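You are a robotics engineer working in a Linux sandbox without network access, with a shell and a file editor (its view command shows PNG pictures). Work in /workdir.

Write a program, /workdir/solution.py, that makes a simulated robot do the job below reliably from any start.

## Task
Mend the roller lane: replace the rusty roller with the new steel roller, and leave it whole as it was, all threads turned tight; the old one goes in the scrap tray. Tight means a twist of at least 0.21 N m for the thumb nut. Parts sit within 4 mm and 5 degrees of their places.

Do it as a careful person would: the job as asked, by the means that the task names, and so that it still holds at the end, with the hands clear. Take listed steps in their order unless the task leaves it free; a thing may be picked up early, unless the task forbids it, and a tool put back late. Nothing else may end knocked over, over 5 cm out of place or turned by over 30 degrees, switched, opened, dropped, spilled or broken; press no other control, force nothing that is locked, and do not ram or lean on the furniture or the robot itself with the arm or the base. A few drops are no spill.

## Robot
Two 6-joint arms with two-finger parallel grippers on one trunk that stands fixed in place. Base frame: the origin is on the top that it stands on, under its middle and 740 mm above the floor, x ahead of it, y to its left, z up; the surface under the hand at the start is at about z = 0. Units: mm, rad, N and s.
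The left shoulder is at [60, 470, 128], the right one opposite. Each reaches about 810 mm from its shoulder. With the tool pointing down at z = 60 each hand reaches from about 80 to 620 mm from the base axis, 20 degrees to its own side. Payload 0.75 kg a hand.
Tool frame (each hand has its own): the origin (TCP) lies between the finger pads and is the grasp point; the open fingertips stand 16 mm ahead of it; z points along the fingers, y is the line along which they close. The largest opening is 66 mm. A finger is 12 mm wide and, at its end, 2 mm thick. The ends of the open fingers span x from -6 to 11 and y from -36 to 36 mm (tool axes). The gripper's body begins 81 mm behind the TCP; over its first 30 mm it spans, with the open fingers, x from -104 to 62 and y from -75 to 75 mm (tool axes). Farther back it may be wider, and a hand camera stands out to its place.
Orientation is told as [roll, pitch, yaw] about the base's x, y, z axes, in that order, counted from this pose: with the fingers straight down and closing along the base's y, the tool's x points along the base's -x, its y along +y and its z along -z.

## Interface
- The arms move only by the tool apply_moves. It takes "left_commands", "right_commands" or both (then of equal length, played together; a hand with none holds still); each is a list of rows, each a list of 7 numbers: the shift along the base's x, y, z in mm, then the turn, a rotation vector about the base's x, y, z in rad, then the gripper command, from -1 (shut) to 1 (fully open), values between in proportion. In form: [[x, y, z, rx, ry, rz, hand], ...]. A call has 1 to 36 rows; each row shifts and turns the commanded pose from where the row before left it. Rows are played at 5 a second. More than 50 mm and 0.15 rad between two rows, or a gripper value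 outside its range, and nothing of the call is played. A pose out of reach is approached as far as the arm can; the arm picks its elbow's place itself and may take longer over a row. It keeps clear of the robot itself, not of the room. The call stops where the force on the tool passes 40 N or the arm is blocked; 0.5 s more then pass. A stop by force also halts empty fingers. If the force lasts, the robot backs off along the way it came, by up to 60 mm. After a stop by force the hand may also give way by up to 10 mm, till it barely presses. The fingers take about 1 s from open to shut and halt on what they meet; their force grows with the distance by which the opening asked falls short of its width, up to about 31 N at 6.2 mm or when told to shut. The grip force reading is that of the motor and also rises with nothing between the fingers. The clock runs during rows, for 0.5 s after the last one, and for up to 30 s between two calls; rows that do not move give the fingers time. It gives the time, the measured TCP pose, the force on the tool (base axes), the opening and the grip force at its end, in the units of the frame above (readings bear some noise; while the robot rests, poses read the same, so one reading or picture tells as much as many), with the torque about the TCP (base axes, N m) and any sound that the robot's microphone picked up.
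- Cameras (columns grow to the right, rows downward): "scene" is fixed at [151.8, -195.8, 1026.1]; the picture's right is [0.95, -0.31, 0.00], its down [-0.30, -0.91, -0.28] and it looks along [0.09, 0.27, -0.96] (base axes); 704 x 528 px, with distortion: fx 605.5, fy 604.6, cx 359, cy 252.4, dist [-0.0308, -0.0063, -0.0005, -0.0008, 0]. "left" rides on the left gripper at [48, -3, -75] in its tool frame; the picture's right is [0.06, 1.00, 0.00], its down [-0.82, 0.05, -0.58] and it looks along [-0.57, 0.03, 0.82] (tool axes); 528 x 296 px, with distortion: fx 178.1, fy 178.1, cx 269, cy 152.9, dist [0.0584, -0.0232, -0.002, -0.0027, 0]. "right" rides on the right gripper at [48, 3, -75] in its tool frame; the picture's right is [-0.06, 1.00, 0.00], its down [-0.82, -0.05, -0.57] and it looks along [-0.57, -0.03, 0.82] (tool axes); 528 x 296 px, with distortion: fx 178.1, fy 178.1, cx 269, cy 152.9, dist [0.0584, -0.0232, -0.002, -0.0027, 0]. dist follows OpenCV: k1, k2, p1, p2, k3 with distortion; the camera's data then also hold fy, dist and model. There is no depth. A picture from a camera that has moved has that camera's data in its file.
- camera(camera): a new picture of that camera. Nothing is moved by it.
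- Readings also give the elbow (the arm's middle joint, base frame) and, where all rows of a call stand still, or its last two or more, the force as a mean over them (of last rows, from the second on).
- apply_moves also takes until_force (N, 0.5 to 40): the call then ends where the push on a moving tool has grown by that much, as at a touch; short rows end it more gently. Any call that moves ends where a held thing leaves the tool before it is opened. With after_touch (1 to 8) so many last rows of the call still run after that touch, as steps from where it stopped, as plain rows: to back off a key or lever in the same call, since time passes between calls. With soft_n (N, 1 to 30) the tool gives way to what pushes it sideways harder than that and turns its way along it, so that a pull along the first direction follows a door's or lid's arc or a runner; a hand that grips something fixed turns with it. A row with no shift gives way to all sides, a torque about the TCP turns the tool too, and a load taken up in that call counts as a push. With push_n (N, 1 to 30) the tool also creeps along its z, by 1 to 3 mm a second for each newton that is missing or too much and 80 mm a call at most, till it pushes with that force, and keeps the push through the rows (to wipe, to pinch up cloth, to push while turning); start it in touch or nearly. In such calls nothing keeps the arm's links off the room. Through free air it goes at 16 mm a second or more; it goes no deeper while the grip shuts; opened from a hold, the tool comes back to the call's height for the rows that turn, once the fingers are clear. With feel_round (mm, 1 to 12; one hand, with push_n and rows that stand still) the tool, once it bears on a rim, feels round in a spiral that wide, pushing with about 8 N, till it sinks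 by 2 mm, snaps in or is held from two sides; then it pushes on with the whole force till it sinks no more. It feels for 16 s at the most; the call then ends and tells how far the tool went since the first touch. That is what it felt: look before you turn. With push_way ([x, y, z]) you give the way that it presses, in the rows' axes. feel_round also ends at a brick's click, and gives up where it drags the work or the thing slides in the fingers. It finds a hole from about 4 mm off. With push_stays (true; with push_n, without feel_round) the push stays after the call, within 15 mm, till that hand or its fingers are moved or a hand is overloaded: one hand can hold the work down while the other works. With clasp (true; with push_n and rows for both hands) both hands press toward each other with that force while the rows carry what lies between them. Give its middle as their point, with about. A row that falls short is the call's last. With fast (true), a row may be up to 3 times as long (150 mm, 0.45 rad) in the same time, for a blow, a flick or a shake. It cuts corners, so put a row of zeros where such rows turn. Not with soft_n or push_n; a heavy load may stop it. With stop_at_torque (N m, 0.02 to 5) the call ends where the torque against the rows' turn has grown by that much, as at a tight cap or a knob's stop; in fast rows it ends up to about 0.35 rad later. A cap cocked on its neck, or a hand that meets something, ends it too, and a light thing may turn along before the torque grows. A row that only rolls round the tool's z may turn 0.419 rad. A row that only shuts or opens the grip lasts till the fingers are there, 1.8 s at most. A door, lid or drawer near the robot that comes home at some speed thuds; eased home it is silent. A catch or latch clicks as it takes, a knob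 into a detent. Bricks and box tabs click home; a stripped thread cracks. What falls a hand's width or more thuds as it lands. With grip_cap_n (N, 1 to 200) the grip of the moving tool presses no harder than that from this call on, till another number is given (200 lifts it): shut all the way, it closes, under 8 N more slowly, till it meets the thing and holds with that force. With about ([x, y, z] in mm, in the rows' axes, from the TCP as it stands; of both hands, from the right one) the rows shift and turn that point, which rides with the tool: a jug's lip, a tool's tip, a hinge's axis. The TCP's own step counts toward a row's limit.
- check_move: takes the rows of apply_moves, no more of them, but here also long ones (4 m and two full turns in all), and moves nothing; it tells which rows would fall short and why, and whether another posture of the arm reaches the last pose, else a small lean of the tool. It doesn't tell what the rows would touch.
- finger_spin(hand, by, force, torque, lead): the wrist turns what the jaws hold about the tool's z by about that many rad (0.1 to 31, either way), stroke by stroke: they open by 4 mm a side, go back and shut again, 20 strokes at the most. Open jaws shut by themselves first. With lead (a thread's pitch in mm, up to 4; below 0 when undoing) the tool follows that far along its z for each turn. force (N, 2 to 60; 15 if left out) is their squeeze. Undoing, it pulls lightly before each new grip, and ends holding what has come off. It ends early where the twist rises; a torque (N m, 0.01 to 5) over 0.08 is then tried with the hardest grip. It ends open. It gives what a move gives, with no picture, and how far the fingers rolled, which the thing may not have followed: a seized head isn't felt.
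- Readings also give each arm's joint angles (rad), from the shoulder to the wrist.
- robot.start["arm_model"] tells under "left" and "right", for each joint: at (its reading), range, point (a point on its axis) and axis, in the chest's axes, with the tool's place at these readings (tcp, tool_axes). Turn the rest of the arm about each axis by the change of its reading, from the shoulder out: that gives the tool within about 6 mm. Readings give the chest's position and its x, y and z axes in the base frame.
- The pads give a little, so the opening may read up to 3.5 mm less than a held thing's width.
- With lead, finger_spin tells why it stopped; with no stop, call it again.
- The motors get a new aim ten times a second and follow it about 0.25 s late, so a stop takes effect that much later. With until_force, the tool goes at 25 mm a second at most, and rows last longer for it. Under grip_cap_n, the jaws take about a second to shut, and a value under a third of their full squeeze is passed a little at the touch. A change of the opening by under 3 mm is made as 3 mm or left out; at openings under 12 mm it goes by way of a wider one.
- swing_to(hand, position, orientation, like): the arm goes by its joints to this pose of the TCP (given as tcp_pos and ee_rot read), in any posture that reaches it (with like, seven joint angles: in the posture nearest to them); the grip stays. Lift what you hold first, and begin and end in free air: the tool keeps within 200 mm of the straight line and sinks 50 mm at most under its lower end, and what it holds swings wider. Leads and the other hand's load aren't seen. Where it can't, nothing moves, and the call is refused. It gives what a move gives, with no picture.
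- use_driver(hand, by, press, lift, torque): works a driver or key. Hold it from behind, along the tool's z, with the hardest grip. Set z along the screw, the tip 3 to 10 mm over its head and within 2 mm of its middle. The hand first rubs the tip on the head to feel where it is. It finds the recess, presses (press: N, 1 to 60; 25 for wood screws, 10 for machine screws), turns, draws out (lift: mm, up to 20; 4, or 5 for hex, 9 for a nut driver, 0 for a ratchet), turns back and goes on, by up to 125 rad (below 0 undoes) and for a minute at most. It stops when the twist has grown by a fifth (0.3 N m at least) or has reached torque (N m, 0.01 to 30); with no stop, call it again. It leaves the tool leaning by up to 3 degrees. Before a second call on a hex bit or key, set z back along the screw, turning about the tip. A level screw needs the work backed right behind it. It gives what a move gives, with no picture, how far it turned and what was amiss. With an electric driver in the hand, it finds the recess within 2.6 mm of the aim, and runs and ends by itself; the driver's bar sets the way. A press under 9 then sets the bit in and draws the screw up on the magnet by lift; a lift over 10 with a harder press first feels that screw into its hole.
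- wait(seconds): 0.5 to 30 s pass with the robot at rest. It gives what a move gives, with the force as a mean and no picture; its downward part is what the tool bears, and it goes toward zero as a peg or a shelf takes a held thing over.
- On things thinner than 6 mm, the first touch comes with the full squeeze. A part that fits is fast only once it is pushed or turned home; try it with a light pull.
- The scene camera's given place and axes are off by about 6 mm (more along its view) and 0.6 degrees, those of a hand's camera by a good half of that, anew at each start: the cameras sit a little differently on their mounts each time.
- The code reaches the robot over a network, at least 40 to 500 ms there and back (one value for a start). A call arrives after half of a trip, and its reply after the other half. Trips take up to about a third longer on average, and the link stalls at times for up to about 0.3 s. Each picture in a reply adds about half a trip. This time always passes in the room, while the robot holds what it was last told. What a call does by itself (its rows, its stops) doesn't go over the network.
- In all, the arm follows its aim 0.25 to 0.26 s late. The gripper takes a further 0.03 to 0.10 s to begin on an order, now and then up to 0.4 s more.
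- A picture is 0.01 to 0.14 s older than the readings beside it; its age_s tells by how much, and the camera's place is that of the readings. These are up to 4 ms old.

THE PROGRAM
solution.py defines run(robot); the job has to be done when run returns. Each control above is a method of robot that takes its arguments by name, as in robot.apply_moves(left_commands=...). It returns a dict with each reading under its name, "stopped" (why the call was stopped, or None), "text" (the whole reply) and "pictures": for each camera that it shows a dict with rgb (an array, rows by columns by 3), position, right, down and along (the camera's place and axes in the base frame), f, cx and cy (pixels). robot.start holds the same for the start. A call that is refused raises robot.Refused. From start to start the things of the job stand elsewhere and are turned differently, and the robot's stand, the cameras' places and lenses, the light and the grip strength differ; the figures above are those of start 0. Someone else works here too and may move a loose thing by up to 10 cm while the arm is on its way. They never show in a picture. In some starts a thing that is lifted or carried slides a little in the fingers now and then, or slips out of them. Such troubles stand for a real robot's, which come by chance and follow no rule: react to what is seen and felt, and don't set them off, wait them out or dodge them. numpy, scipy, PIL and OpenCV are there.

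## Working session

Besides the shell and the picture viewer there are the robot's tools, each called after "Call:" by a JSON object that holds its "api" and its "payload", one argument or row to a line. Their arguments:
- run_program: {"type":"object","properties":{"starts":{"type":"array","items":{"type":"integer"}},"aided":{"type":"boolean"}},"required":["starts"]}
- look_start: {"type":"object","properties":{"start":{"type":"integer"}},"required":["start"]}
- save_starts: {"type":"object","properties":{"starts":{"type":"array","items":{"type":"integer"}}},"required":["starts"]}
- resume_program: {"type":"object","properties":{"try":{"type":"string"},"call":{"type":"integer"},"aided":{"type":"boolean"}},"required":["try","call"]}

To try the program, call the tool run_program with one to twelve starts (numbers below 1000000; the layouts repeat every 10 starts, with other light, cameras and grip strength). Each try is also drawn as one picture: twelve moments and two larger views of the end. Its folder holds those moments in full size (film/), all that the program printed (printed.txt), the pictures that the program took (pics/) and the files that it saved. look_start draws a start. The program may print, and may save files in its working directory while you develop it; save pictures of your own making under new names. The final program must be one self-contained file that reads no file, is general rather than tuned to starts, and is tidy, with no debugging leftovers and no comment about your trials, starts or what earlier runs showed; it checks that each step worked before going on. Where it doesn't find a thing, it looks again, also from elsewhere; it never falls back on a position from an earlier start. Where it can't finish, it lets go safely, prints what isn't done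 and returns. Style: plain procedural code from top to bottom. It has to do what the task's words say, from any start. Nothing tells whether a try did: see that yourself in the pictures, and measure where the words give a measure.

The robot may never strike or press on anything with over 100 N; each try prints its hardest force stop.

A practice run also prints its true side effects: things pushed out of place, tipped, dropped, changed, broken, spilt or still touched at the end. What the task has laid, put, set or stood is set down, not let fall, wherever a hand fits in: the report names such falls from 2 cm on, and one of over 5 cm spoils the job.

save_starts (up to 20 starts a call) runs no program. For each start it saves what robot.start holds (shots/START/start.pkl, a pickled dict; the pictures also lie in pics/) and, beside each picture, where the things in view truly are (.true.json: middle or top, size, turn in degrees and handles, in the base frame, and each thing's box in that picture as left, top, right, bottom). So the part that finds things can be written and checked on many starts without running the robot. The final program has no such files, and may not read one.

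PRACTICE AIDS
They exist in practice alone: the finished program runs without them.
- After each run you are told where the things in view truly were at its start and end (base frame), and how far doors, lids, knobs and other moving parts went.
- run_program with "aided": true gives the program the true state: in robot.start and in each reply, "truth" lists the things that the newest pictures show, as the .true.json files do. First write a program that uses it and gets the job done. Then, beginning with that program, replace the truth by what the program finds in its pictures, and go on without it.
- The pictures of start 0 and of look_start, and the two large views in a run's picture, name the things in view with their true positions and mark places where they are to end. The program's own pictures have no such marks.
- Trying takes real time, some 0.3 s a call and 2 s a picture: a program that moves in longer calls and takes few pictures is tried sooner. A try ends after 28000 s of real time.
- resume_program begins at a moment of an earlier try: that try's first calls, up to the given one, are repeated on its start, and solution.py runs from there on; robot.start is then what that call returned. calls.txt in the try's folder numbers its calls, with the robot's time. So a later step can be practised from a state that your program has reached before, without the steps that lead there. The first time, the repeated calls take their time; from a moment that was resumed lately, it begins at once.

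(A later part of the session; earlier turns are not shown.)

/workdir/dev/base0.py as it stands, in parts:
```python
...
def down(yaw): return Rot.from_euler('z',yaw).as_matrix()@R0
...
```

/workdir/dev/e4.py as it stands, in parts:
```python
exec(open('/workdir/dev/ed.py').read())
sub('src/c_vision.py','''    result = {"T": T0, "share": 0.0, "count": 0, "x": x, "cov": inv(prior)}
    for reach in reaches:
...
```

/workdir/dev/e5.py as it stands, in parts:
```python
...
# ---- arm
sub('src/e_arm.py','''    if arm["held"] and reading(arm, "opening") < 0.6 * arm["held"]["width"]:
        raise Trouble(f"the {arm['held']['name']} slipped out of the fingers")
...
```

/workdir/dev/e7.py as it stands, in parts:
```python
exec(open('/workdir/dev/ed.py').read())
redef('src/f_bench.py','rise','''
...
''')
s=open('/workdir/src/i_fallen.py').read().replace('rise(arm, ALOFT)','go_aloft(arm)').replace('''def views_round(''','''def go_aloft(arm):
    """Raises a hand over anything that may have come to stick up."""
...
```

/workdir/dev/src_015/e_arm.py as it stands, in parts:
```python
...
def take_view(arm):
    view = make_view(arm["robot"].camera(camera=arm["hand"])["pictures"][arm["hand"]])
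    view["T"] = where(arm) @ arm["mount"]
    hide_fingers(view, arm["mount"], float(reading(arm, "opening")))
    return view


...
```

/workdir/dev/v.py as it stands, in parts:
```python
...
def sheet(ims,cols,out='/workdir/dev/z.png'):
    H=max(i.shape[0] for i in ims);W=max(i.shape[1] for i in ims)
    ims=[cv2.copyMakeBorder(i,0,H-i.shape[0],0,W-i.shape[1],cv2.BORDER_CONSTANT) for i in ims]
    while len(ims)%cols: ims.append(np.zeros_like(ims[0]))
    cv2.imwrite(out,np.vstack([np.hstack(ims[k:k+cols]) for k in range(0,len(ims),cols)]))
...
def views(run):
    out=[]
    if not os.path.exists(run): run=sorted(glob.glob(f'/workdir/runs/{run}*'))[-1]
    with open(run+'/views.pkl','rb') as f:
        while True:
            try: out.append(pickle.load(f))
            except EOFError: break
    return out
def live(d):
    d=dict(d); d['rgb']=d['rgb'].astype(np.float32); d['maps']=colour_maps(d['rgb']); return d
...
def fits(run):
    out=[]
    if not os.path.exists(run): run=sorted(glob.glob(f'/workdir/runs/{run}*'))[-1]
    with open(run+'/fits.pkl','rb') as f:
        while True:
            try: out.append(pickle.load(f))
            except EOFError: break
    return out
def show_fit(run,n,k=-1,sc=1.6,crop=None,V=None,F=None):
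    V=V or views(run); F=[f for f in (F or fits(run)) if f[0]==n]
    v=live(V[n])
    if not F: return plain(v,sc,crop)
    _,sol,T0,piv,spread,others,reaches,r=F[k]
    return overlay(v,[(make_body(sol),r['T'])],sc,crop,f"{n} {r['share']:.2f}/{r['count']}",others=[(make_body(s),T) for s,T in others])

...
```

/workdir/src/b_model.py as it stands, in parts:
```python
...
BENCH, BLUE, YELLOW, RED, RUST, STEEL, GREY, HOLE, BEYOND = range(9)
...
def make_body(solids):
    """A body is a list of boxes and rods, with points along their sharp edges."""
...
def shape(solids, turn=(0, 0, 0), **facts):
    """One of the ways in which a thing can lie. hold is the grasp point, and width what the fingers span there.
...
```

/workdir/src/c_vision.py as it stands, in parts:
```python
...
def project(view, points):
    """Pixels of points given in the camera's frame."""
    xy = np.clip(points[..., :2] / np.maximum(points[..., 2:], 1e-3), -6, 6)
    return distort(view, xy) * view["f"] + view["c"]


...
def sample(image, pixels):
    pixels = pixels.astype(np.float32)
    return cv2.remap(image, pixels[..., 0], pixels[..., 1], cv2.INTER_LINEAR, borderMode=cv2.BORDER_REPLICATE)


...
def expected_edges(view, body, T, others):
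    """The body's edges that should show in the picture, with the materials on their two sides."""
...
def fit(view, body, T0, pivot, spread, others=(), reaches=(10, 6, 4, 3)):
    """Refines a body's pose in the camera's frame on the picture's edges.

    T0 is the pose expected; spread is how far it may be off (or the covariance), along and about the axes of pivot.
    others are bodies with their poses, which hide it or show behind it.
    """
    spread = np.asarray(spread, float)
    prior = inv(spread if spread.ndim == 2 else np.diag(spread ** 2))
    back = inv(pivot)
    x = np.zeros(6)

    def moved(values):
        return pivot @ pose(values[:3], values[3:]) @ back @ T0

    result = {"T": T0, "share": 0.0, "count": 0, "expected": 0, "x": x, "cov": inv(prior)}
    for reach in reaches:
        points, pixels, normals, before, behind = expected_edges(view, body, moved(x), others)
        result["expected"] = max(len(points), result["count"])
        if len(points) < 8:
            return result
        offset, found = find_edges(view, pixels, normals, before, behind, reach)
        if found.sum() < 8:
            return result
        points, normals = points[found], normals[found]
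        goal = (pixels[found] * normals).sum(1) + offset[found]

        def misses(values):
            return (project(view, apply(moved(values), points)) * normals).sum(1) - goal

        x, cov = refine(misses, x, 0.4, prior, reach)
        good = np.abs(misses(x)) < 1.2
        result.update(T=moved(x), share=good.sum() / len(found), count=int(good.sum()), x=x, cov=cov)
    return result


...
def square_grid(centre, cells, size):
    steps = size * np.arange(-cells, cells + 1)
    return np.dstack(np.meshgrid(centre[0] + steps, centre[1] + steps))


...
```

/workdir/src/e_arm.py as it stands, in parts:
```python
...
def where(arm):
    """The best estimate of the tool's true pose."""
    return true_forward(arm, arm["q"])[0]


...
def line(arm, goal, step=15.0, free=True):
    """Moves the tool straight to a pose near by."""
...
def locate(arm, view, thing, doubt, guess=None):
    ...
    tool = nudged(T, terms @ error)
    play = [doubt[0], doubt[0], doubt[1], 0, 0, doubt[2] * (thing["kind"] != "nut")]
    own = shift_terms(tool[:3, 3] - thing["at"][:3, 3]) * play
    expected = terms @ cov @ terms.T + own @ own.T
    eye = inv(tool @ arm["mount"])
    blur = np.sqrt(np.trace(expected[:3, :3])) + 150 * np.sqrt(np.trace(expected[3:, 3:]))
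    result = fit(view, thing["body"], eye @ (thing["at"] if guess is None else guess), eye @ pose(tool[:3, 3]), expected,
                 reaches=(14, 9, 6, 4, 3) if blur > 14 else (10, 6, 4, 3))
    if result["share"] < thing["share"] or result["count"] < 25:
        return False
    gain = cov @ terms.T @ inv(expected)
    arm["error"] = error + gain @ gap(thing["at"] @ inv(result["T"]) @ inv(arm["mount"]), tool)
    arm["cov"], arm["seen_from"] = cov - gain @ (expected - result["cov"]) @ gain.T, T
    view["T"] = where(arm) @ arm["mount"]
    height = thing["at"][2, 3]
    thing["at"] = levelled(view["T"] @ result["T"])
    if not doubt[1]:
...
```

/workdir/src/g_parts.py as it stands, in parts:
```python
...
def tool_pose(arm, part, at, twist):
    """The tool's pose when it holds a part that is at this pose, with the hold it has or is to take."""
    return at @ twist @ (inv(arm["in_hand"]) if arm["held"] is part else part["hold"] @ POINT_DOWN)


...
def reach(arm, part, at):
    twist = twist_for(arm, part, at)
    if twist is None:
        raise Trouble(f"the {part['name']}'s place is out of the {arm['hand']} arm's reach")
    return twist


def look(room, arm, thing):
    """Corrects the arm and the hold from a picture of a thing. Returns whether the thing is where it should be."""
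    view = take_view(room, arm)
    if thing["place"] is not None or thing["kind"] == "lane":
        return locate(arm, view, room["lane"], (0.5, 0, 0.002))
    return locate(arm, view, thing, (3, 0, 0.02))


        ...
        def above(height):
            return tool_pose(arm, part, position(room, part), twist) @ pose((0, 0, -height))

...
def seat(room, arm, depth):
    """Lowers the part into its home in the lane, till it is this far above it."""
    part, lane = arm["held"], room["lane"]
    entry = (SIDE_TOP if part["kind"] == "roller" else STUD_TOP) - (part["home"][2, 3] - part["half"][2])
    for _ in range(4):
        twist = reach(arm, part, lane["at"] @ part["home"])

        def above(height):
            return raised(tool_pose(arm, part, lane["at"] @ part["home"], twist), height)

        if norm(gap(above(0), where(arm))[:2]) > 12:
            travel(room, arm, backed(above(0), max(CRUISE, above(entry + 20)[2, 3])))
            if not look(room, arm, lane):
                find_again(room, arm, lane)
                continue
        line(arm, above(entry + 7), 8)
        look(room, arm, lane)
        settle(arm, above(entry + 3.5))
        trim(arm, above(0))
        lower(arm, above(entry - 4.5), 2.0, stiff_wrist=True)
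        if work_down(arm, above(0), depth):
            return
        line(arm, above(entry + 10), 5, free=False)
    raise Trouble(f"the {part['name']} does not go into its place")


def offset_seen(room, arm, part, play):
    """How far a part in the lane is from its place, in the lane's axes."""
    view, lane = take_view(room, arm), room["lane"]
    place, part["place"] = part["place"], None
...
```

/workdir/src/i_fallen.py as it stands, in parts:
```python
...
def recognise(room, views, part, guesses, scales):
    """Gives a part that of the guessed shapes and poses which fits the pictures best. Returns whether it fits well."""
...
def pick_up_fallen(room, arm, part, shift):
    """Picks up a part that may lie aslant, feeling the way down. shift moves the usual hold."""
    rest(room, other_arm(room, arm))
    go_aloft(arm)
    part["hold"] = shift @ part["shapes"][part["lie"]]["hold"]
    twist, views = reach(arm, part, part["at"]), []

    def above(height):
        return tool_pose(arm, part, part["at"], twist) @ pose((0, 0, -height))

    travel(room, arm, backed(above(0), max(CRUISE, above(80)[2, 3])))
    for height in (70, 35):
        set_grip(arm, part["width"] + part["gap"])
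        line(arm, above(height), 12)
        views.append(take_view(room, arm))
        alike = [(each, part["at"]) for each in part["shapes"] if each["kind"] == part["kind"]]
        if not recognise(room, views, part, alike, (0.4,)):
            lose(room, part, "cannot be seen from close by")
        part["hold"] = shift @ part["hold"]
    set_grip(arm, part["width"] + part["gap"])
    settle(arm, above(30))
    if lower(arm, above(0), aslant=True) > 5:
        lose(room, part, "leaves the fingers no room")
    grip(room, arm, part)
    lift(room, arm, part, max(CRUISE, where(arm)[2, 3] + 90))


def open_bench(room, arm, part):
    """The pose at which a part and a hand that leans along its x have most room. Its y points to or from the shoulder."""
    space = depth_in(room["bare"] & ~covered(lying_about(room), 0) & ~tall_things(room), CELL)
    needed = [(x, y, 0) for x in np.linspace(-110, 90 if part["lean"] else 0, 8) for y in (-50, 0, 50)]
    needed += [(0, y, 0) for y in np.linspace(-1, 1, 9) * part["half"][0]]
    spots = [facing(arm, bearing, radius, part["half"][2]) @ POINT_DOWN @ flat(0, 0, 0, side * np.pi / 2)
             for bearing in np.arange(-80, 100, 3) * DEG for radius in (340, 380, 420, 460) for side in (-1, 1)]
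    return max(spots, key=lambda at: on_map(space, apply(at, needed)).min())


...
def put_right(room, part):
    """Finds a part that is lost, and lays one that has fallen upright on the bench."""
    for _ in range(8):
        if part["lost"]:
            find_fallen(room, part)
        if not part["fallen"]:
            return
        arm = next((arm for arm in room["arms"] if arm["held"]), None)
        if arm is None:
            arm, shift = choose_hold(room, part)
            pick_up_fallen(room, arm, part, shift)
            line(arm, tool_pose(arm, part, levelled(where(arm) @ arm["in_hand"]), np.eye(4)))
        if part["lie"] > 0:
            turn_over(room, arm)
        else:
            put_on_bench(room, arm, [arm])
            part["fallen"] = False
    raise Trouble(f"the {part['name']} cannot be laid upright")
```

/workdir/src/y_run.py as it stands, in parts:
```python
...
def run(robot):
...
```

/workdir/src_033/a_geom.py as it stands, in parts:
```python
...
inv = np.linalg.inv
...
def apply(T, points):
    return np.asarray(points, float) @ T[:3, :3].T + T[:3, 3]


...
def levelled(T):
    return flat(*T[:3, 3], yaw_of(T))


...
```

View /workdir/dev/z.png

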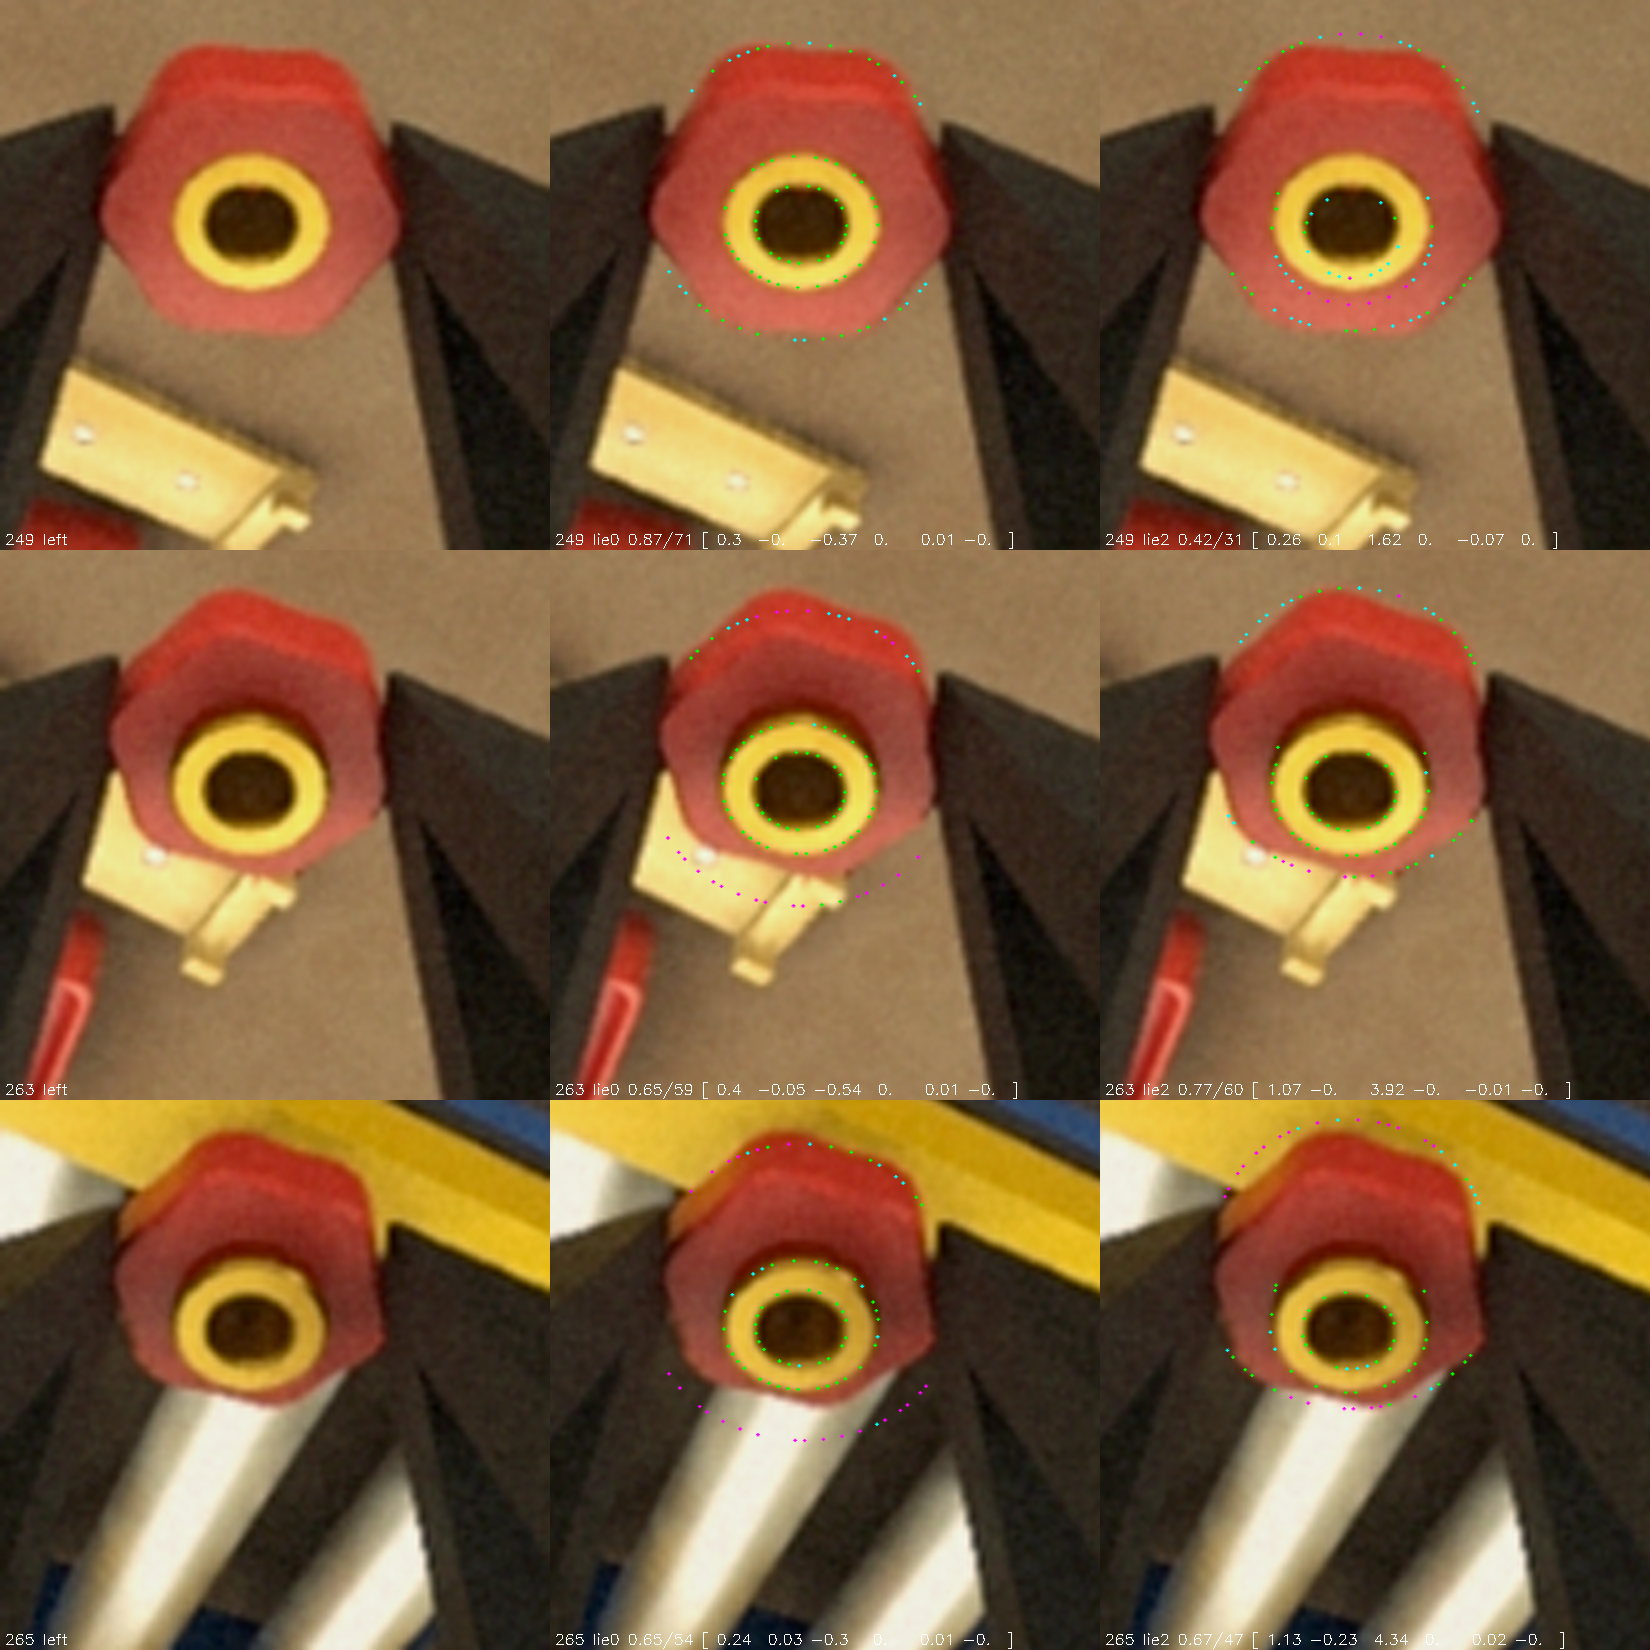

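```bash
cd /workdir && cat > dev/inv3.py <<'EOF'
import sys
exec(open('/workdir/dev/v.py').read())
from multiprocessing import Pool
def one(run):
    V=views(run); row=[]
    for n,sol,T0,piv,spread,others,reaches,r in fits(run):
        if len(sol)!=3 or n is None or not(len(np.shape(spread))==1 and spread[1]==0.7) or sol[0][0]!=2: continue
        if n>=len(V) or 'mount' not in V[n]: continue
        v=live(V[n]); believed=0 if sol[0][1][2]>0 else 2
        H=v['mount']@(r['T'] if r['share']>0.45 else T0)
        out=[]
        for rad in (10.5,11.5,12.5):
            rim=apply(inv(v['mount']),H[:3,3]+np.array([(-rad,y,-8) for y in (-3,-1.5,0,1.5,3)]))
            out.append(float(sample(v['maps'][RED],project(v,rim)[None]).mean()))
        row.append((run[5:],n,believed,round(np.degrees(np.arccos(-H[2,2]))),round(r['share'],2),np.round(out,2)))
    return row
runs=[r for r in sorted(glob.glob('runs/03[0-9]_start*')+glob.glob('runs/02[5-9]_start*')) if os.path.exists(r+'/fits.pkl') and os.path.exists(r+'/views.pkl')]
with Pool(4) as p: R=sum(p.map(one,runs),[])
print(len(runs),len(R))
for r in R:
    if r[2] or r[5].min()<0.85 or r[3]>8: print(*r)
EOF
nproc; time python3 dev/inv3.py
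```

```text
2
42 417
025_start23 138 0 1 0.88 [0.99 0.9  0.46]
025_start25 50 0 1 0.84 [1.   0.99 0.81]
025_start27 50 0 1 0.87 [1.   0.98 0.79]
025_start4 25 0 0 0.85 [1.   0.99 0.75]
025_start4 141 0 0 0.86 [1.   1.   0.84]
025_start5 50 0 1 0.89 [1.   0.97 0.75]
026_start35 238 0 0 0.8 [1.   0.97 0.77]
026_start35 239 0 0 0.76 [1.   0.96 0.77]
030_start33 36 2 1 0.8 [0.38 0.16 0.02]
030_start33 37 2 1 0.86 [0.38 0.02 0.  ]
030_start33 41 2 39 0.94 [0.99 0.73 0.14]
030_start33 91 0 1 0.47 [0.16 0.87 0.85]
030_start33 92 0 2 0.52 [0.11 0.83 0.89]
030_start33 101 0 0 0.57 [0.45 0.02 0.  ]
030_start33 114 2 1 0.8 [0. 0. 0.]
030_start33 115 2 1 0.83 [0.02 0.   0.  ]
030_start33 119 2 38 0.8 [1.   1.   0.77]
030_start33 206 2 1 0.84 [0. 0. 0.]
030_start33 207 2 1 0.81 [0. 0. 0.]
030_start33 211 2 38 0.75 [1.   0.99 0.84]
030_start33 242 2 0 0.81 [0.26 0.   0.  ]
030_start33 243 2 0 0.78 [0.25 0.   0.  ]
030_start33 247 2 37 0.87 [0.98 0.83 0.55]
032_start6 45 0 20 0.88 [1.   0.95 0.47]
032_start6 46 0 20 0.87 [1.   0.95 0.51]
032_start6 60 0 10 0.91 [1.   1.   0.97]
032_start6 61 0 10 0.91 [1.   1.   0.93]
032_start6 71 0 20 0.92 [1.   0.94 0.48]
032_start6 72 0 20 0.92 [1.   0.96 0.49]
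032_start6 86 0 10 0.92 [1.   1.   0.94]
032_start6 87 0 9 0.92 [1.   1.   0.94]
032_start7 30 0 20 0.94 [1.   0.88 0.19]
032_start7 31 0 20 0.89 [1.   0.89 0.17]
032_start7 45 0 20 0.87 [1.   0.92 0.55]
032_start7 46 0 20 0.89 [1.   0.88 0.3 ]
032_start7 56 0 21 0.95 [1.   0.82 0.19]
032_start7 57 0 21 0.95 [1.   0.85 0.2 ]
032_start7 71 0 10 0.81 [1.   1.   0.91]
032_start7 72 0 10 0.88 [1.   0.98 0.73]
033_start115 50 0 1 0.85 [1.   0.98 0.76]
033_start117 50 0 0 0.86 [1.   1.   0.82]
033_start118 135 0 5 0.78 [1.   1.   0.74]
034_start121 151 0 0 0.87 [1.   0.97 0.81]
034_start122 179 0 0 0.85 [1.   0.99 0.83]
034_start124 181 0 1 0.89 [1.   1.   0.78]
034_start124 182 0 1 0.89 [1.   1.   0.81]
034_start125 50 0 1 0.85 [1.   1.   0.79]
034_start125 63 2 2 0.57 [0.76 0.27 0.  ]
034_start125 64 2 3 0.5 [0.99 0.62 0.02]
034_start125 68 0 37 0.84 [1.   1.   0.97]
034_start125 69 0 37 0.85 [1.   1.   0.99]
034_start125 70 0 37 0.88 [1.   1.   0.93]
034_start126 37 0 10 0.81 [1. 1. 1.]
034_start126 38 0 11 0.8 [1. 1. 1.]
034_start129 103 2 0 0.84 [0.34 0.   0.  ]
034_start129 104 2 0 0.84 [0.42 0.   0.  ]
034_start129 108 0 36 0.87 [0.99 0.78 0.47]
034_start129 109 0 36 0.81 [0.99 0.69 0.25]
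034_start129 263 0 0 0.61 [0.02 0.   0.  ]
034_start129 264 0 1 0.64 [0. 0. 0.]
034_start129 265 0 2 0.72 [0.01 0.   0.  ]
real	0m8.942s
user	0m6.548s
sys	0m3.304s
```

```bash
cd /workdir && python3 - <<'EOF'
s=open('dev/inv3.py').read()
old=s[s.index("        for rad in"):s.index("        row.append")]
new='''        for rad in (10.5,11.5,12.5):
            middle,rim=project(v,apply(inv(v['mount']),H[:3,3]+np.array([[0,0,-8],[-rad,0,-8]])))
            near=square_grid(middle,12,1.0)
            hole=near.reshape(-1,2)[sample(cv2.GaussianBlur(v['maps'][HOLE],(0,0),4),near).argmax()]
            out.append(float(sample(v['maps'][RED],square_grid(hole+rim-middle,1,1.0)).mean()))
        out+=list(hole-middle)
'''
s=s.replace(old,new).replace("r[5].min()<0.85 or r[3]>8","r[5][1]<0.9 or abs(r[5][3:]).max()>2").replace("for r in R:\n","for r in R:\n    if r[3]>25: continue\n")
open('dev/inv3.py','w').write(s)
EOF
python3 dev/inv3.py
```

```text
42 417
025_start20 25 0 0 0.89 [ 0.97  1.    1.    3.   -1.  ]
025_start20 52 0 0 0.84 [ 0.94  1.    1.    3.   -1.  ]
025_start21 50 0 0 0.88 [ 1.  1.  1.  3. -1.]
025_start24 26 0 1 0.93 [ 1.  1.  1. -3. -1.]
025_start24 53 0 1 0.84 [ 0.98  1.    1.   -3.   -1.  ]
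025_start25 50 0 1 0.84 [ 0.96  1.    0.88  4.   -1.  ]
025_start28 56 0 1 0.92 [ 0.89  1.    1.    3.   -1.  ]
025_start5 50 0 1 0.89 [ 0.99  0.99  0.79  4.   -1.  ]
026_start31 24 0 0 0.9 [ 0.99  1.    1.    4.   -1.  ]
026_start31 50 0 0 0.85 [ 0.95  1.    1.    3.   -1.  ]
026_start35 31 0 0 0.82 [ 0.96  1.    1.    3.   -1.  ]
030_start33 36 2 1 0.8 [0.75 0.41 0.1  0.   0.  ]
030_start33 37 2 1 0.86 [ 0.66  0.37  0.04  0.   -1.  ]
030_start33 91 0 1 0.47 [0.91 0.49 0.08 0.   3.  ]
030_start33 92 0 2 0.52 [0.94 0.6  0.14 0.   3.  ]
030_start33 101 0 0 0.57 [0.48 0.14 0.   0.   0.  ]
030_start33 114 2 1 0.8 [ 0.  0.  0.  0. -1.]
030_start33 115 2 1 0.83 [ 0.02  0.    0.    0.   -1.  ]
030_start33 206 2 1 0.84 [ 0.07  0.    0.    0.   -1.  ]
030_start33 207 2 1 0.81 [ 0.06  0.    0.    0.   -1.  ]
030_start33 242 2 0 0.81 [ 0.61  0.22  0.01  0.   -1.  ]
030_start33 243 2 0 0.78 [ 0.61  0.19  0.01  0.   -1.  ]
032_start6 24 0 0 0.88 [1. 1. 1. 3. 0.]
032_start6 45 0 20 0.88 [0.21 0.   0.   0.   4.  ]
032_start6 46 0 20 0.87 [0.22 0.   0.   0.   4.  ]
032_start6 61 0 10 0.91 [0.99 0.77 0.31 0.   2.  ]
032_start6 71 0 20 0.92 [0.49 0.06 0.   0.   3.  ]
032_start6 72 0 20 0.92 [0.19 0.   0.   0.   4.  ]
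032_start6 86 0 10 0.92 [1.   0.88 0.45 0.   2.  ]
032_start7 24 0 0 0.87 [ 0.69  0.99  1.    3.   -2.  ]
032_start7 30 0 20 0.94 [ 0.05  0.    0.   -1.    4.  ]
032_start7 31 0 20 0.89 [ 0.04  0.    0.   -1.    4.  ]
032_start7 45 0 20 0.87 [0.54 0.11 0.   0.   3.  ]
032_start7 46 0 20 0.89 [ 0.13  0.    0.   -1.    4.  ]
032_start7 56 0 21 0.95 [ 0.01  0.    0.   -1.    4.  ]
032_start7 57 0 21 0.95 [0.07 0.   0.   0.   4.  ]
033_start110 24 0 1 0.75 [1. 1. 1. 4. 0.]
033_start110 50 0 1 0.79 [ 1.    1.    0.72  6.   -1.  ]
033_start112 50 0 0 0.88 [ 0.78  1.    1.    3.   -2.  ]
033_start114 25 0 1 0.82 [ 1.  1.  1. -4.  0.]
033_start114 52 0 0 0.76 [ 1.  1.  1. -4. -1.]
033_start116 24 0 0 0.82 [1. 1. 1. 3. 0.]
033_start117 24 0 0 0.9 [ 0.94  1.    1.    3.   -1.  ]
033_start118 135 0 5 0.78 [1.   0.89 0.44 0.   1.  ]
034_start121 24 0 0 0.84 [1. 1. 1. 3. 0.]
034_start122 30 0 0 0.88 [ 1.  1.  1.  3. -1.]
034_start125 63 2 2 0.57 [ 0.95  0.89  0.56  0.   -2.  ]
034_start125 64 2 3 0.5 [ 1.  1.  1.  0. -3.]
034_start126 24 0 0 0.85 [ 1.  1.  1.  3. -1.]
034_start126 37 0 10 0.81 [ 1.  1.  1.  3. -1.]
034_start126 38 0 11 0.8 [ 0.71  1.    1.    2.   -3.  ]
034_start126 63 0 0 0.87 [ 0.95  1.    1.    3.   -1.  ]
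034_start128 24 0 0 0.88 [ 0.97  1.    1.    3.   -1.  ]
034_start129 103 2 0 0.84 [0.48 0.08 0.   0.   0.  ]
034_start129 104 2 0 0.84 [ 0.8   0.36  0.02  0.   -1.  ]
034_start129 263 0 0 0.61 [ 0.11  0.02  0.    0.   -1.  ]
034_start129 264 0 1 0.64 [0. 0. 0. 0. 0.]
034_start129 265 0 2 0.72 [0. 0. 0. 0. 1.]
```

```bash
cd /workdir && python3 - <<'EOF'
s=open('dev/inv3.py').read()
old=s[s.index("        for rad in"):s.index("        row.append")]
new='''        across=H[:3,3]+[[(-x,y,-8) for x in np.arange(0,20,0.5)] for y in (-2,0,2)]
        out=[0.5*sample(v['maps'][RED],project(v,apply(inv(v['mount']),across))).sum(1).mean()]
'''
s=s.replace(old,new).replace("r[5][1]<0.9 or abs(r[5][3:]).max()>2","r[5][0]<5.3 or r[2] or r[3]>4")
s+="print(np.percentile([r[5][0] for r in R if r[3]<5 and r[5][0]>4.5],[0,1,10,50,90,100]))\n"
open('dev/inv3.py','w').write(s)
EOF
python3 dev/inv3.py
```

```text
42 417
025_start20 26 0 1 0.86 [4.48]
025_start20 127 0 0 0.85 [4.63]
025_start20 128 0 1 0.87 [4.46]
025_start20 129 0 1 0.86 [4.37]
025_start20 143 0 1 0.87 [5.22]
025_start21 25 0 1 0.84 [4.98]
025_start21 124 0 0 0.9 [5.2]
025_start21 125 0 0 0.93 [4.97]
025_start21 126 0 0 0.91 [5.01]
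025_start22 141 0 0 0.81 [5.16]
025_start23 24 0 1 0.86 [4.63]
025_start23 25 0 1 0.86 [4.67]
025_start23 54 0 0 0.88 [4.88]
025_start23 122 0 0 0.84 [4.79]
025_start23 123 0 1 0.88 [4.22]
025_start23 124 0 1 0.91 [4.26]
025_start23 136 0 1 0.84 [5.13]
025_start23 137 0 1 0.91 [4.91]
025_start23 138 0 1 0.88 [3.15]
025_start24 136 0 1 0.9 [4.62]
025_start24 137 0 1 0.87 [4.54]
025_start25 24 0 0 0.89 [4.89]
025_start25 25 0 0 0.88 [4.71]
025_start25 50 0 1 0.84 [5.21]
025_start25 125 0 1 0.81 [4.81]
025_start25 126 0 2 0.84 [3.9]
025_start25 127 0 2 0.84 [4.22]
025_start25 140 0 0 0.79 [4.87]
025_start25 141 0 2 0.84 [4.43]
025_start26 51 0 4 0.85 [4.36]
025_start26 139 0 0 0.91 [5.16]
025_start26 140 0 1 0.9 [4.28]
025_start27 24 0 1 0.93 [5.15]
025_start27 25 0 1 0.93 [4.58]
025_start27 50 0 1 0.87 [5.09]
025_start27 119 0 1 0.92 [4.62]
025_start27 120 0 1 0.93 [4.56]
025_start27 121 0 1 0.93 [4.62]
025_start27 134 0 0 0.88 [4.86]
025_start27 135 0 1 0.9 [4.75]
025_start28 31 0 0 0.88 [5.09]
025_start28 57 0 1 0.9 [4.73]
025_start29 27 0 1 0.92 [4.72]
025_start29 127 0 0 0.92 [5.04]
025_start29 128 0 2 0.87 [5.]
025_start29 143 0 1 0.87 [5.]
025_start4 25 0 0 0.85 [4.69]
025_start4 127 0 2 0.83 [4.69]
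025_start4 128 0 3 0.85 [4.79]
025_start4 141 0 0 0.86 [4.33]
025_start4 142 0 1 0.87 [4.64]
025_start5 25 0 1 0.92 [4.91]
025_start5 51 0 1 0.89 [4.64]
025_start5 121 0 0 0.93 [5.13]
025_start5 122 0 0 0.8 [4.78]
025_start5 123 0 0 0.88 [5.05]
025_start5 135 0 0 0.9 [4.53]
025_start5 136 0 1 0.88 [4.29]
025_start5 137 0 2 0.91 [3.87]
026_start30 25 0 1 0.93 [4.61]
026_start30 179 0 1 0.9 [4.64]
026_start30 231 0 1 0.87 [4.69]
026_start30 232 0 1 0.89 [4.69]
026_start30 237 0 0 0.84 [4.88]
026_start30 238 0 0 0.85 [4.86]
026_start30 239 0 0 0.85 [4.89]
026_start30 251 0 1 0.94 [4.83]
026_start30 253 0 2 0.9 [4.17]
026_start33 26 0 1 0.9 [4.99]
026_start33 27 0 1 0.92 [4.87]
026_start35 31 0 0 0.82 [5.1]
026_start35 32 0 0 0.81 [5.16]
026_start35 223 0 0 0.87 [5.27]
026_start35 224 0 0 0.84 [4.41]
026_start35 225 0 0 0.84 [4.75]
026_start35 238 0 0 0.8 [5.14]
026_start35 239 0 0 0.76 [4.68]
030_start33 23 0 0 0.88 [5.03]
030_start33 36 2 1 0.8 [1.42]
030_start33 37 2 1 0.86 [1.38]
030_start33 72 0 0 0.88 [5.16]
030_start33 73 0 1 0.89 [5.17]
030_start33 78 0 0 0.93 [4.93]
030_start33 91 0 1 0.47 [2.35]
030_start33 92 0 2 0.52 [2.45]
030_start33 101 0 0 0.57 [1.14]
030_start33 114 2 1 0.8 [0.09]
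030_start33 115 2 1 0.83 [0.28]
030_start33 150 0 0 0.84 [5.01]
030_start33 151 0 1 0.85 [5.25]
030_start33 156 0 1 0.93 [4.82]
030_start33 187 0 0 0.9 [5.06]
030_start33 188 0 0 0.88 [4.95]
030_start33 193 0 0 0.89 [4.84]
030_start33 206 2 1 0.84 [0.38]
030_start33 207 2 1 0.81 [0.28]
030_start33 242 2 0 0.81 [1.48]
030_start33 243 2 0 0.78 [1.51]
030_start33 278 0 1 0.87 [4.52]
030_start33 279 0 1 0.87 [4.61]
032_start6 45 0 20 0.88 [3.63]
032_start6 46 0 20 0.87 [3.77]
032_start6 60 0 10 0.91 [4.75]
032_start6 61 0 10 0.91 [4.44]
032_start6 71 0 20 0.92 [3.62]
032_start6 72 0 20 0.92 [3.54]
032_start6 86 0 10 0.92 [4.63]
032_start6 87 0 9 0.92 [4.48]
032_start6 99 0 0 0.89 [4.96]
032_start6 100 0 0 0.88 [4.86]
032_start7 25 0 1 0.86 [5.1]
032_start7 30 0 20 0.94 [3.66]
032_start7 31 0 20 0.89 [3.68]
032_start7 45 0 20 0.87 [4.34]
032_start7 46 0 20 0.89 [4.07]
032_start7 56 0 21 0.95 [3.67]
032_start7 57 0 21 0.95 [3.62]
032_start7 71 0 10 0.81 [4.34]
032_start7 72 0 10 0.88 [3.82]
032_start7 84 0 0 0.84 [4.89]
032_start7 85 0 0 0.82 [4.79]
033_start110 24 0 1 0.75 [4.99]
033_start110 25 0 1 0.89 [4.6]
033_start110 125 0 1 0.88 [4.51]
033_start110 126 0 1 0.85 [4.46]
033_start110 127 0 1 0.86 [4.49]
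033_start110 128 0 1 0.84 [4.39]
033_start110 141 0 1 0.85 [4.9]
033_start110 142 0 1 0.84 [4.74]
033_start111 143 0 1 0.94 [4.98]
033_start111 144 0 2 0.94 [4.95]
033_start112 127 0 1 0.84 [5.11]
033_start112 128 0 1 0.89 [5.07]
033_start113 24 0 0 0.87 [4.52]
033_start113 25 0 0 0.88 [4.79]
033_start113 133 0 1 0.88 [4.63]
033_start113 134 0 1 0.94 [4.37]
033_start113 139 0 1 0.93 [4.89]
033_start113 140 0 1 0.9 [5.1]
033_start113 141 0 0 0.91 [4.73]
033_start113 155 0 1 0.86 [4.87]
033_start114 136 0 1 0.88 [4.77]
033_start114 137 0 1 0.87 [4.81]
033_start115 24 0 1 0.78 [4.75]
033_start115 25 0 1 0.88 [4.98]
033_start115 50 0 1 0.85 [4.5]
033_start115 119 0 0 0.87 [5.1]
033_start115 120 0 0 0.83 [4.72]
033_start115 121 0 1 0.91 [5.03]
033_start115 147 0 0 0.9 [5.26]
033_start115 153 0 0 0.9 [5.23]
033_start115 154 0 1 0.86 [4.74]
033_start115 155 0 2 0.85 [4.07]
033_start116 51 0 0 0.87 [4.65]
033_start116 157 0 0 0.92 [4.98]
033_start116 158 0 0 0.85 [5.1]
033_start117 126 0 1 0.79 [4.97]
033_start117 127 0 2 0.84 [4.91]
033_start117 141 0 0 0.82 [5.13]
033_start118 122 0 2 0.9 [5.28]
033_start118 134 0 3 0.75 [5.19]
033_start118 135 0 5 0.78 [4.21]
033_start118 136 0 7 0.89 [5.2]
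033_start119 26 0 0 0.92 [5.26]
033_start119 27 0 0 0.9 [4.47]
033_start119 151 0 0 0.9 [4.46]
033_start119 152 0 0 0.87 [5.11]
033_start119 153 0 0 0.85 [4.81]
033_start119 167 0 0 0.96 [5.13]
034_start120 26 0 0 0.84 [4.18]
034_start120 55 0 0 0.91 [4.96]
034_start121 25 0 1 0.89 [4.62]
034_start121 151 0 0 0.87 [4.59]
034_start121 152 0 0 0.87 [4.9]
034_start121 153 0 0 0.88 [4.89]
034_start122 31 0 1 0.85 [5.19]
034_start122 179 0 0 0.85 [4.78]
034_start122 180 0 1 0.89 [5.13]
034_start122 185 0 0 0.86 [5.22]
034_start122 186 0 1 0.84 [4.82]
034_start122 187 0 1 0.87 [4.86]
034_start122 199 0 0 0.9 [5.17]
034_start122 200 0 0 0.9 [4.4]
034_start124 181 0 1 0.89 [3.99]
034_start124 182 0 1 0.89 [4.08]
034_start125 25 0 1 0.87 [5.07]
034_start125 63 2 2 0.57 [4.03]
034_start125 64 2 3 0.5 [5.56]
034_start125 165 0 0 0.87 [5.09]
034_start125 166 0 0 0.81 [4.76]
034_start125 167 0 1 0.87 [4.75]
034_start125 179 0 0 0.89 [4.66]
034_start125 180 0 1 0.88 [4.25]
034_start125 181 0 1 0.83 [4.15]
034_start126 37 0 10 0.81 [7.15]
034_start126 38 0 11 0.8 [7.31]
034_start126 186 0 1 0.83 [5.11]
034_start127 25 0 1 0.86 [4.77]
034_start127 170 0 0 0.89 [4.89]
034_start127 171 0 1 0.85 [4.99]
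034_start127 172 0 0 0.83 [4.89]
034_start128 170 0 0 0.93 [4.95]
034_start128 171 0 1 0.88 [4.91]
034_start128 176 0 0 0.85 [5.09]
034_start128 177 0 0 0.9 [4.78]
034_start128 178 0 0 0.94 [4.82]
034_start128 191 0 0 0.87 [5.01]
034_start129 26 0 1 0.86 [4.38]
034_start129 103 2 0 0.84 [1.48]
034_start129 104 2 0 0.84 [1.77]
034_start129 249 0 0 0.81 [4.44]
034_start129 250 0 1 0.85 [4.65]
034_start129 251 0 1 0.9 [4.34]
034_start129 263 0 0 0.61 [0.37]
034_start129 264 0 1 0.64 [0.17]
034_start129 265 0 2 0.72 [0.3]
[4.51 4.53 4.73 5.41 6.25 7.01]
```

```bash
cd /workdir && cat dev/ed.py | head -20; cp -r src src_034; python3 - <<'EOF'
exec(open('/workdir/dev/ed.py').read())
def sub(f,a,b):
    s=open(f).read(); assert s.count(a)==1,(f,a,s.count(a)); open(f,'w').write(s.replace(a,b))
f='src/c_vision.py'
sub(f,'''    others are bodies with their poses, which hide it or show behind it.
''','''    others are bodies with their poses, which hide it or show behind it. Besides the share of all edges that are met,
    the result tells that of the edges which fix the body's place along its length.
''')
sub(f,'''    result = {"T": T0, "share": 0.0, "count": 0, "expected": 0, "x": x, "cov": inv(prior)}''',
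'''    result = {"T": T0, "share": 0.0, "lengthwise": 0.0, "count": 0, "expected": 0, "x": x, "cov": inv(prior)}''')
sub(f,'''        points, normals = points[found], normals[found]
''','''        crosswise = np.abs(((project(view, apply(moved(x), points + [5, 0, 0])) - pixels) * normals).sum(1)) > 1
        points, normals = points[found], normals[found]
''')
sub(f,'''        result.update(T=moved(x), share=good.sum() / len(found), count=int(good.sum()), x=x, cov=cov)
''','''        result.update(T=moved(x), share=good.sum() / len(found), count=int(good.sum()), x=x, cov=cov,
                      lengthwise=good[crosswise[found]].sum() / max(crosswise.sum(), 1))
''')
sub('src/e_arm.py','''    if result["share"] < thing["share"] or result["count"] < 25:''','''    if result["share"] < thing["share"] or result["lengthwise"] < 0.25 or result["count"] < 25:''')
f='src/g_parts.py'
sub(f,'''    """Lowers the part into its home in the lane, till it is this far above it."""''',
'''    """Lowers the part into its home in the lane, till it is this far above it.

    One that will not go in, or has tipped in the fingers, is to be set down and taken anew, like one that has fallen.
    """''')
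sub(f,'''        line(arm, above(entry + 10), 5, free=False)
    raise''','''        line(arm, above(entry + 10), 5, free=False)
        look(room, arm, lane)
        line(arm, above(entry + 20), 5)
        if abs(arm["in_hand"][2, 0]) > 0.2:
            break
    part["fallen"] = True
    raise''')
f='src/i_fallen.py'
sub(f,'''        alike = [(each, part["at"]) for each in part["shapes"] if each["kind"] == part["kind"]]
        if not recognise(room, views, part, alike, (0.4,)):
''','''        if not recognise(room, views, part, [(each, part["at"]) for each in alike], (0.4,)):
''')
sub(f,'''    twist, views = reach(arm, part, part["at"]), []
''','''    twist, views = reach(arm, part, part["at"]), []
    alike = [each for each in part["shapes"] if each["kind"] == part["kind"]]
    alike = alike if shift[2, 2] > 0.9 else [part["shapes"][part["lie"]]]
''')
sub(f,'''    """Picks up a part that may lie aslant, feeling the way down. shift moves the usual hold."""''',
'''    """Picks up a part that may lie aslant, feeling the way down. shift moves the usual hold.

    The close pictures may tell anew on which face it lies, unless the tool leans far.
    """''')
sub(f,'''def open_bench(room, arm, part):''','''def check_way_up(room, arm):
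    """Tells which way up a nut is in the fingers: a hub on top hides the red rim on the side away from the camera."""
    nut, view = arm["held"], take_view(room, arm)
    across = arm["in_hand"][:3, 3] + [[(-x, y, -8) for x in np.arange(0, 20, 0.5)] for y in (-2, 0, 2)]
    rim = 20 * sample(view["maps"][RED], project(view, apply(inv(arm["mount"]), across))).mean()
    nut.update(nut["shapes"][0 if rim > 3 else 2], hold=nut["hold"])


def open_bench(room, arm, part):''')
sub(f,'''            line(arm, tool_pose(arm, part, levelled(where(arm) @ arm["in_hand"]), np.eye(4)))
''','''            line(arm, tool_pose(arm, part, levelled(where(arm) @ arm["in_hand"]), np.eye(4)))
            if part["kind"] == "nut" and shift[2, 2] > 0.99:
                check_way_up(room, arm)
''')
EOF
cat > dev/cross2.py <<'EOF'
import sys
exec(open('/workdir/dev/v.py').read())
from multiprocessing import Pool
def kind(sol):
    if len(sol)>20: return 'lane'
    if len(sol)==5: return 'tray'
    if len(sol)==2: return 'rusty' if sol[0][3]==RUST else 'roller'
    if len(sol)==3: return 'nut'
    return 'rail' if sol[0][3]==YELLOW else 'keeper'
def one(run):
    V=views(run); out=[]; cache={}
    for i,(n,sol,T0,piv,spread,others,reaches,r) in enumerate(fits(run)):
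        if n is None or n>=len(V) or np.ndim(spread)!=2 or np.allclose(piv,T0): continue
        k=kind(sol)
        if r['share']<(0.3 if k=='roller' else 0.4 if k=='rusty' else 0.45) or r['count']<25 or (k=='lane' and i%4): continue
        v=live(V[n]); f=fit(v,make_body(sol),r['T'],piv,spread,(),(3,))
        out.append((run[5:],n,k,round(f['share'],2),round(f['lengthwise'],2)))
    return out
runs=[r for r in sorted(glob.glob('runs/03[0-9]_start*')+glob.glob('runs/02[5-9]_start*')) if os.path.exists(r+'/fits.pkl') and os.path.exists(r+'/views.pkl')]
with Pool(2) as p: R=sum(p.map(one,runs),[])
for k in 'lane tray rusty roller nut rail keeper'.split():
    x=sorted([r for r in R if r[2]==k],key=lambda r:r[4]); print(k,len(x),[ (r[0],r[1],float(r[3]),float(r[4])) for r in x[:5]])
EOF
time python3 dev/cross2.py
```

```text
def sub(path,a,b,n=1):
    path='/workdir/'+path
    s=open(path).read(); assert s.count(a)>=1,(path,a)
    if n==1: assert s.count(a)==1,(path,a,s.count(a))
    open(path,'w').write(s.replace(a,b))
def redef(path,name,text):
    import re
    path='/workdir/'+path; s=open(path).read(); a=s.index('def '+name+'(')
    m=re.search(r'\n\n\n(?=\S)',s[a:]); b=a+m.start()+1 if m else len(s)
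    open(path,'w').write(s[:a]+text.lstrip('\n')+s[b:] if text else s[:a]+s[b+2:])
lane 1041 [('034_start129', 165, 0.62, 0.33), ('026_start33', 360, 0.73, 0.37), ('029_start33', 140, 0.77, 0.4), ('029_start33', 57, 0.76, 0.43), ('026_start33', 432, 0.79, 0.45)]
tray 122 [('033_start110', 10, 0.73, 0.36), ('032_start6', 9, 0.74, 0.39), ('034_start121', 9, 0.83, 0.48), ('034_start121', 10, 0.71, 0.54), ('034_start123', 10, 0.79, 0.56)]
rusty 216 [('025_start26', 70, 0.85, 0.71), ('026_start33', 87, 0.83, 0.71), ('033_start119', 78, 0.65, 0.72), ('026_start33', 86, 0.56, 0.73), ('025_start26', 71, 0.68, 0.74)]
roller 248 [('033_start118', 12, 0.38, 0.33), ('026_start33', 14, 0.72, 0.48), ('033_start114', 82, 0.64, 0.53), ('034_start128', 81, 0.56, 0.53), ('025_start22', 79, 0.36, 0.54)]
nut 345 [('030_start33', 100, 0.49, 0.49), ('034_start129', 262, 0.5, 0.5), ('034_start129', 261, 0.52, 0.51), ('034_start125', 65, 0.56, 0.57), ('034_start129', 110, 0.6, 0.62)]
rail 318 [('025_start20', 104, 0.97, 0.0), ('025_start20', 105, 0.95, 0.0), ('025_start28', 38, 0.99, 0.75), ('033_start115', 32, 0.97, 0.81), ('034_start128', 111, 0.96, 0.83)]
keeper 349 [('025_start5', 106, 0.95, 0.0), ('026_start35', 130, 0.88, 0.0), ('026_start35', 153, 0.9, 0.0), ('034_start120', 132, 0.82, 0.0), ('034_start120', 133, 0.83, 0.0)]
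real	0m30.765s
user	0m49.748s
sys	0m1.945s
```

```bash
cd /workdir && for a in "025_start20 104" "025_start5 106" "026_start35 130" "026_start35 153"; do set -- $a; echo "== $a"; grep -n -B2 -A4 "v$2 locate" runs/$1/log.txt | cut -c1-190; done
```

```text
== 025_start20 104
398-      approach left far guide rail [c656]
399-        v103 locate far guide rail ok 1.00/126 at [389.  146.7 153.7 -90. ] corr [-0.   0.1 -0.3 -0.   0.   0. ] thing [-0.2 -0.1  0.  -0. ]
400:        v104 locate far guide rail ok 0.97/153 at [391.4 145.6  60.1 -90.2] corr [-0.1  0.  -0.5 -0.1  0.   0. ] thing [ 0.2  0.1  0.  -0. ]
401-        settle 1 [-0.3 -1.2  0.6 -0.  -0.1  0. ]
402-        v105 locate far guide rail ok 0.96/180 at [391.6 146.5  22.4 -89.8] corr [ 0.   0.  -0.  -0.1  0.  -0. ] thing [-0.1  0.1  0.   0.1]
403-        settle 0 [-0.9  0.2  0.1  0.  -0.  -0.1]
404-      grip 0 F=[2.5, -1.0, 5.1] T=[-0.05, 0.04, -0.02] o=17.6 g=33.1
== 025_start5 106
396-        v105 locate near keeper bar ok 0.98/148 at [491.6 513.5  56.6 -89.9] corr [-0.1  0.1  0.3  0.   0.  -0. ] thing [ 0.2 -0.1  0.   0. ]
397-        settle 1 [-0.2  1.1 -0.6  0.1  0.1  0.1]
398:        v106 locate near keeper bar ok 0.97/171 at [490.1 514.3  18.3 -89.5] corr [-0.   0.1  0.1  0.  -0.   0. ] thing [ 0.  -0.4  0.   0. ]
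399-        settle 0 [ 1.1 -0.8  0.1 -0.3  0.1 -0.3]
400-      grip 0 F=[-0.2, 0.1, 5.0] T=[0.08, -0.07, -0.12] o=17.9 g=33.3
401-      lift left near keeper bar [c632]
402-        v107 hold ok 0.90/141 [-1.3  0.   0.1  0.  -0.3  0.2]
== 026_start35 130
2157-      v129 hold ok 0.89/108 [-1.2  0.1  1.3 -0.2  0.1 -0.4]
2158-      lower 42.5(0.7,1.2):2 39.6(0.7,1.4):2 36.9(-0.0,1.0):3 33.9(0.7,1.7):2 31.1(1.3,1.8):2 27.5(0.9,1.5):1 24.7(0.9,1.7):2 23.0(1.2,1.7):3 19.9(1.6,2.0):4 19.6(1.7,2.0):9
2159:      v130 locate far keeper bar ok 0.88/112 at [384.2 583.8  63.1  19.4] corr [ 0.  -0.2 -1.4  0.   0.1  0.1] thing [-0.1  0.2  0.  -0.2]
2160-    pick_up_fallen left far keeper bar [0. 0. 0. 0.] [c736]
2161-      v131 recognise True lie 1 [387. 584.  14.  -0.  -2.  20.] TRUE ([387.0, 574.0, 17.0], 20.0, 89)
2162-        shares {0: 0.39, 1: 0.84}
2163-      v132 recognise True lie 1 [386. 584.  15.  -0.  -2.  19.] TRUE ([387.0, 574.0, 17.0], 20.0, 89)
== 026_start35 153
3479-      v152 hold ok 0.88/110 [-2.   0.1 -0.5 -0.1 -0.2  0.2]
3480-      lower 46.0(0.1,-0.1):-3 44.3(1.6,0.5):3 41.4(1.2,0.6):2 38.5(1.9,0.5):2 35.0(1.3,0.4):3 32.2(1.3,-0.2):2 29.4(0.5,-0.4):2 26.3(1.0,-0.0):2 22.7(0.6,-1.0):2 21.3(2.0,-0.4):5 19.2(2
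3481:      v153 locate far keeper bar ok 0.86/108 at [384.6 580.3  62.6  18.3] corr [ 0.1 -0.2 -1.  -0.   0.   0.1] thing [-0.1  0.2  0.   0.2]
3482-    pick_up_fallen left far keeper bar [0. 0. 0. 0.] [c853]
3483-      v154 recognise True lie 1 [388. 581.  14.  -0.  -2.  19.] TRUE ([389.0, 571.0, 17.0], 19.0, 89)
3484-        shares {0: 0.3, 1: 0.84}
3485-      v155 recognise True lie 1 [387. 581.  15.  -1.  -2.  19.] TRUE ([389.0, 571.0, 17.0], 19.0, 89)
```

```bash
cd /workdir && cat > dev/t1.py <<'EOF'
exec(open('/workdir/dev/v.py').read())
ims=[]
for run,n in (('025_start20',103),('025_start20',104),('025_start20',105),('025_start5',106),('034_start120',132),('034_start120',133)):
    V=views(run); F=fits(run)
    _,sol,T0,piv,spread,others,reaches,r=[f for f in F if f[0]==n][-1]
    v=live(V[n]); pts,px,nm,a,c=expected_edges(v,make_body(sol),r['T'],())
    cw=np.abs(((project(v,apply(r['T'],pts+[5,0,0]))-px)*nm).sum(1))>1
    print(run,n,len(pts),cw.sum(),len(sol))
    ims.append(show_fit(run,n,sc=1.4,V=V,F=F))
sheet(ims,2)
EOF
python3 dev/t1.py
```

```text
025_start20 103 101 4 4
025_start20 104 132 4 4
025_start20 105 153 5 4
025_start5 106 148 5 4
034_start120 132 150 24 4
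034_start120 133 169 26 4
```

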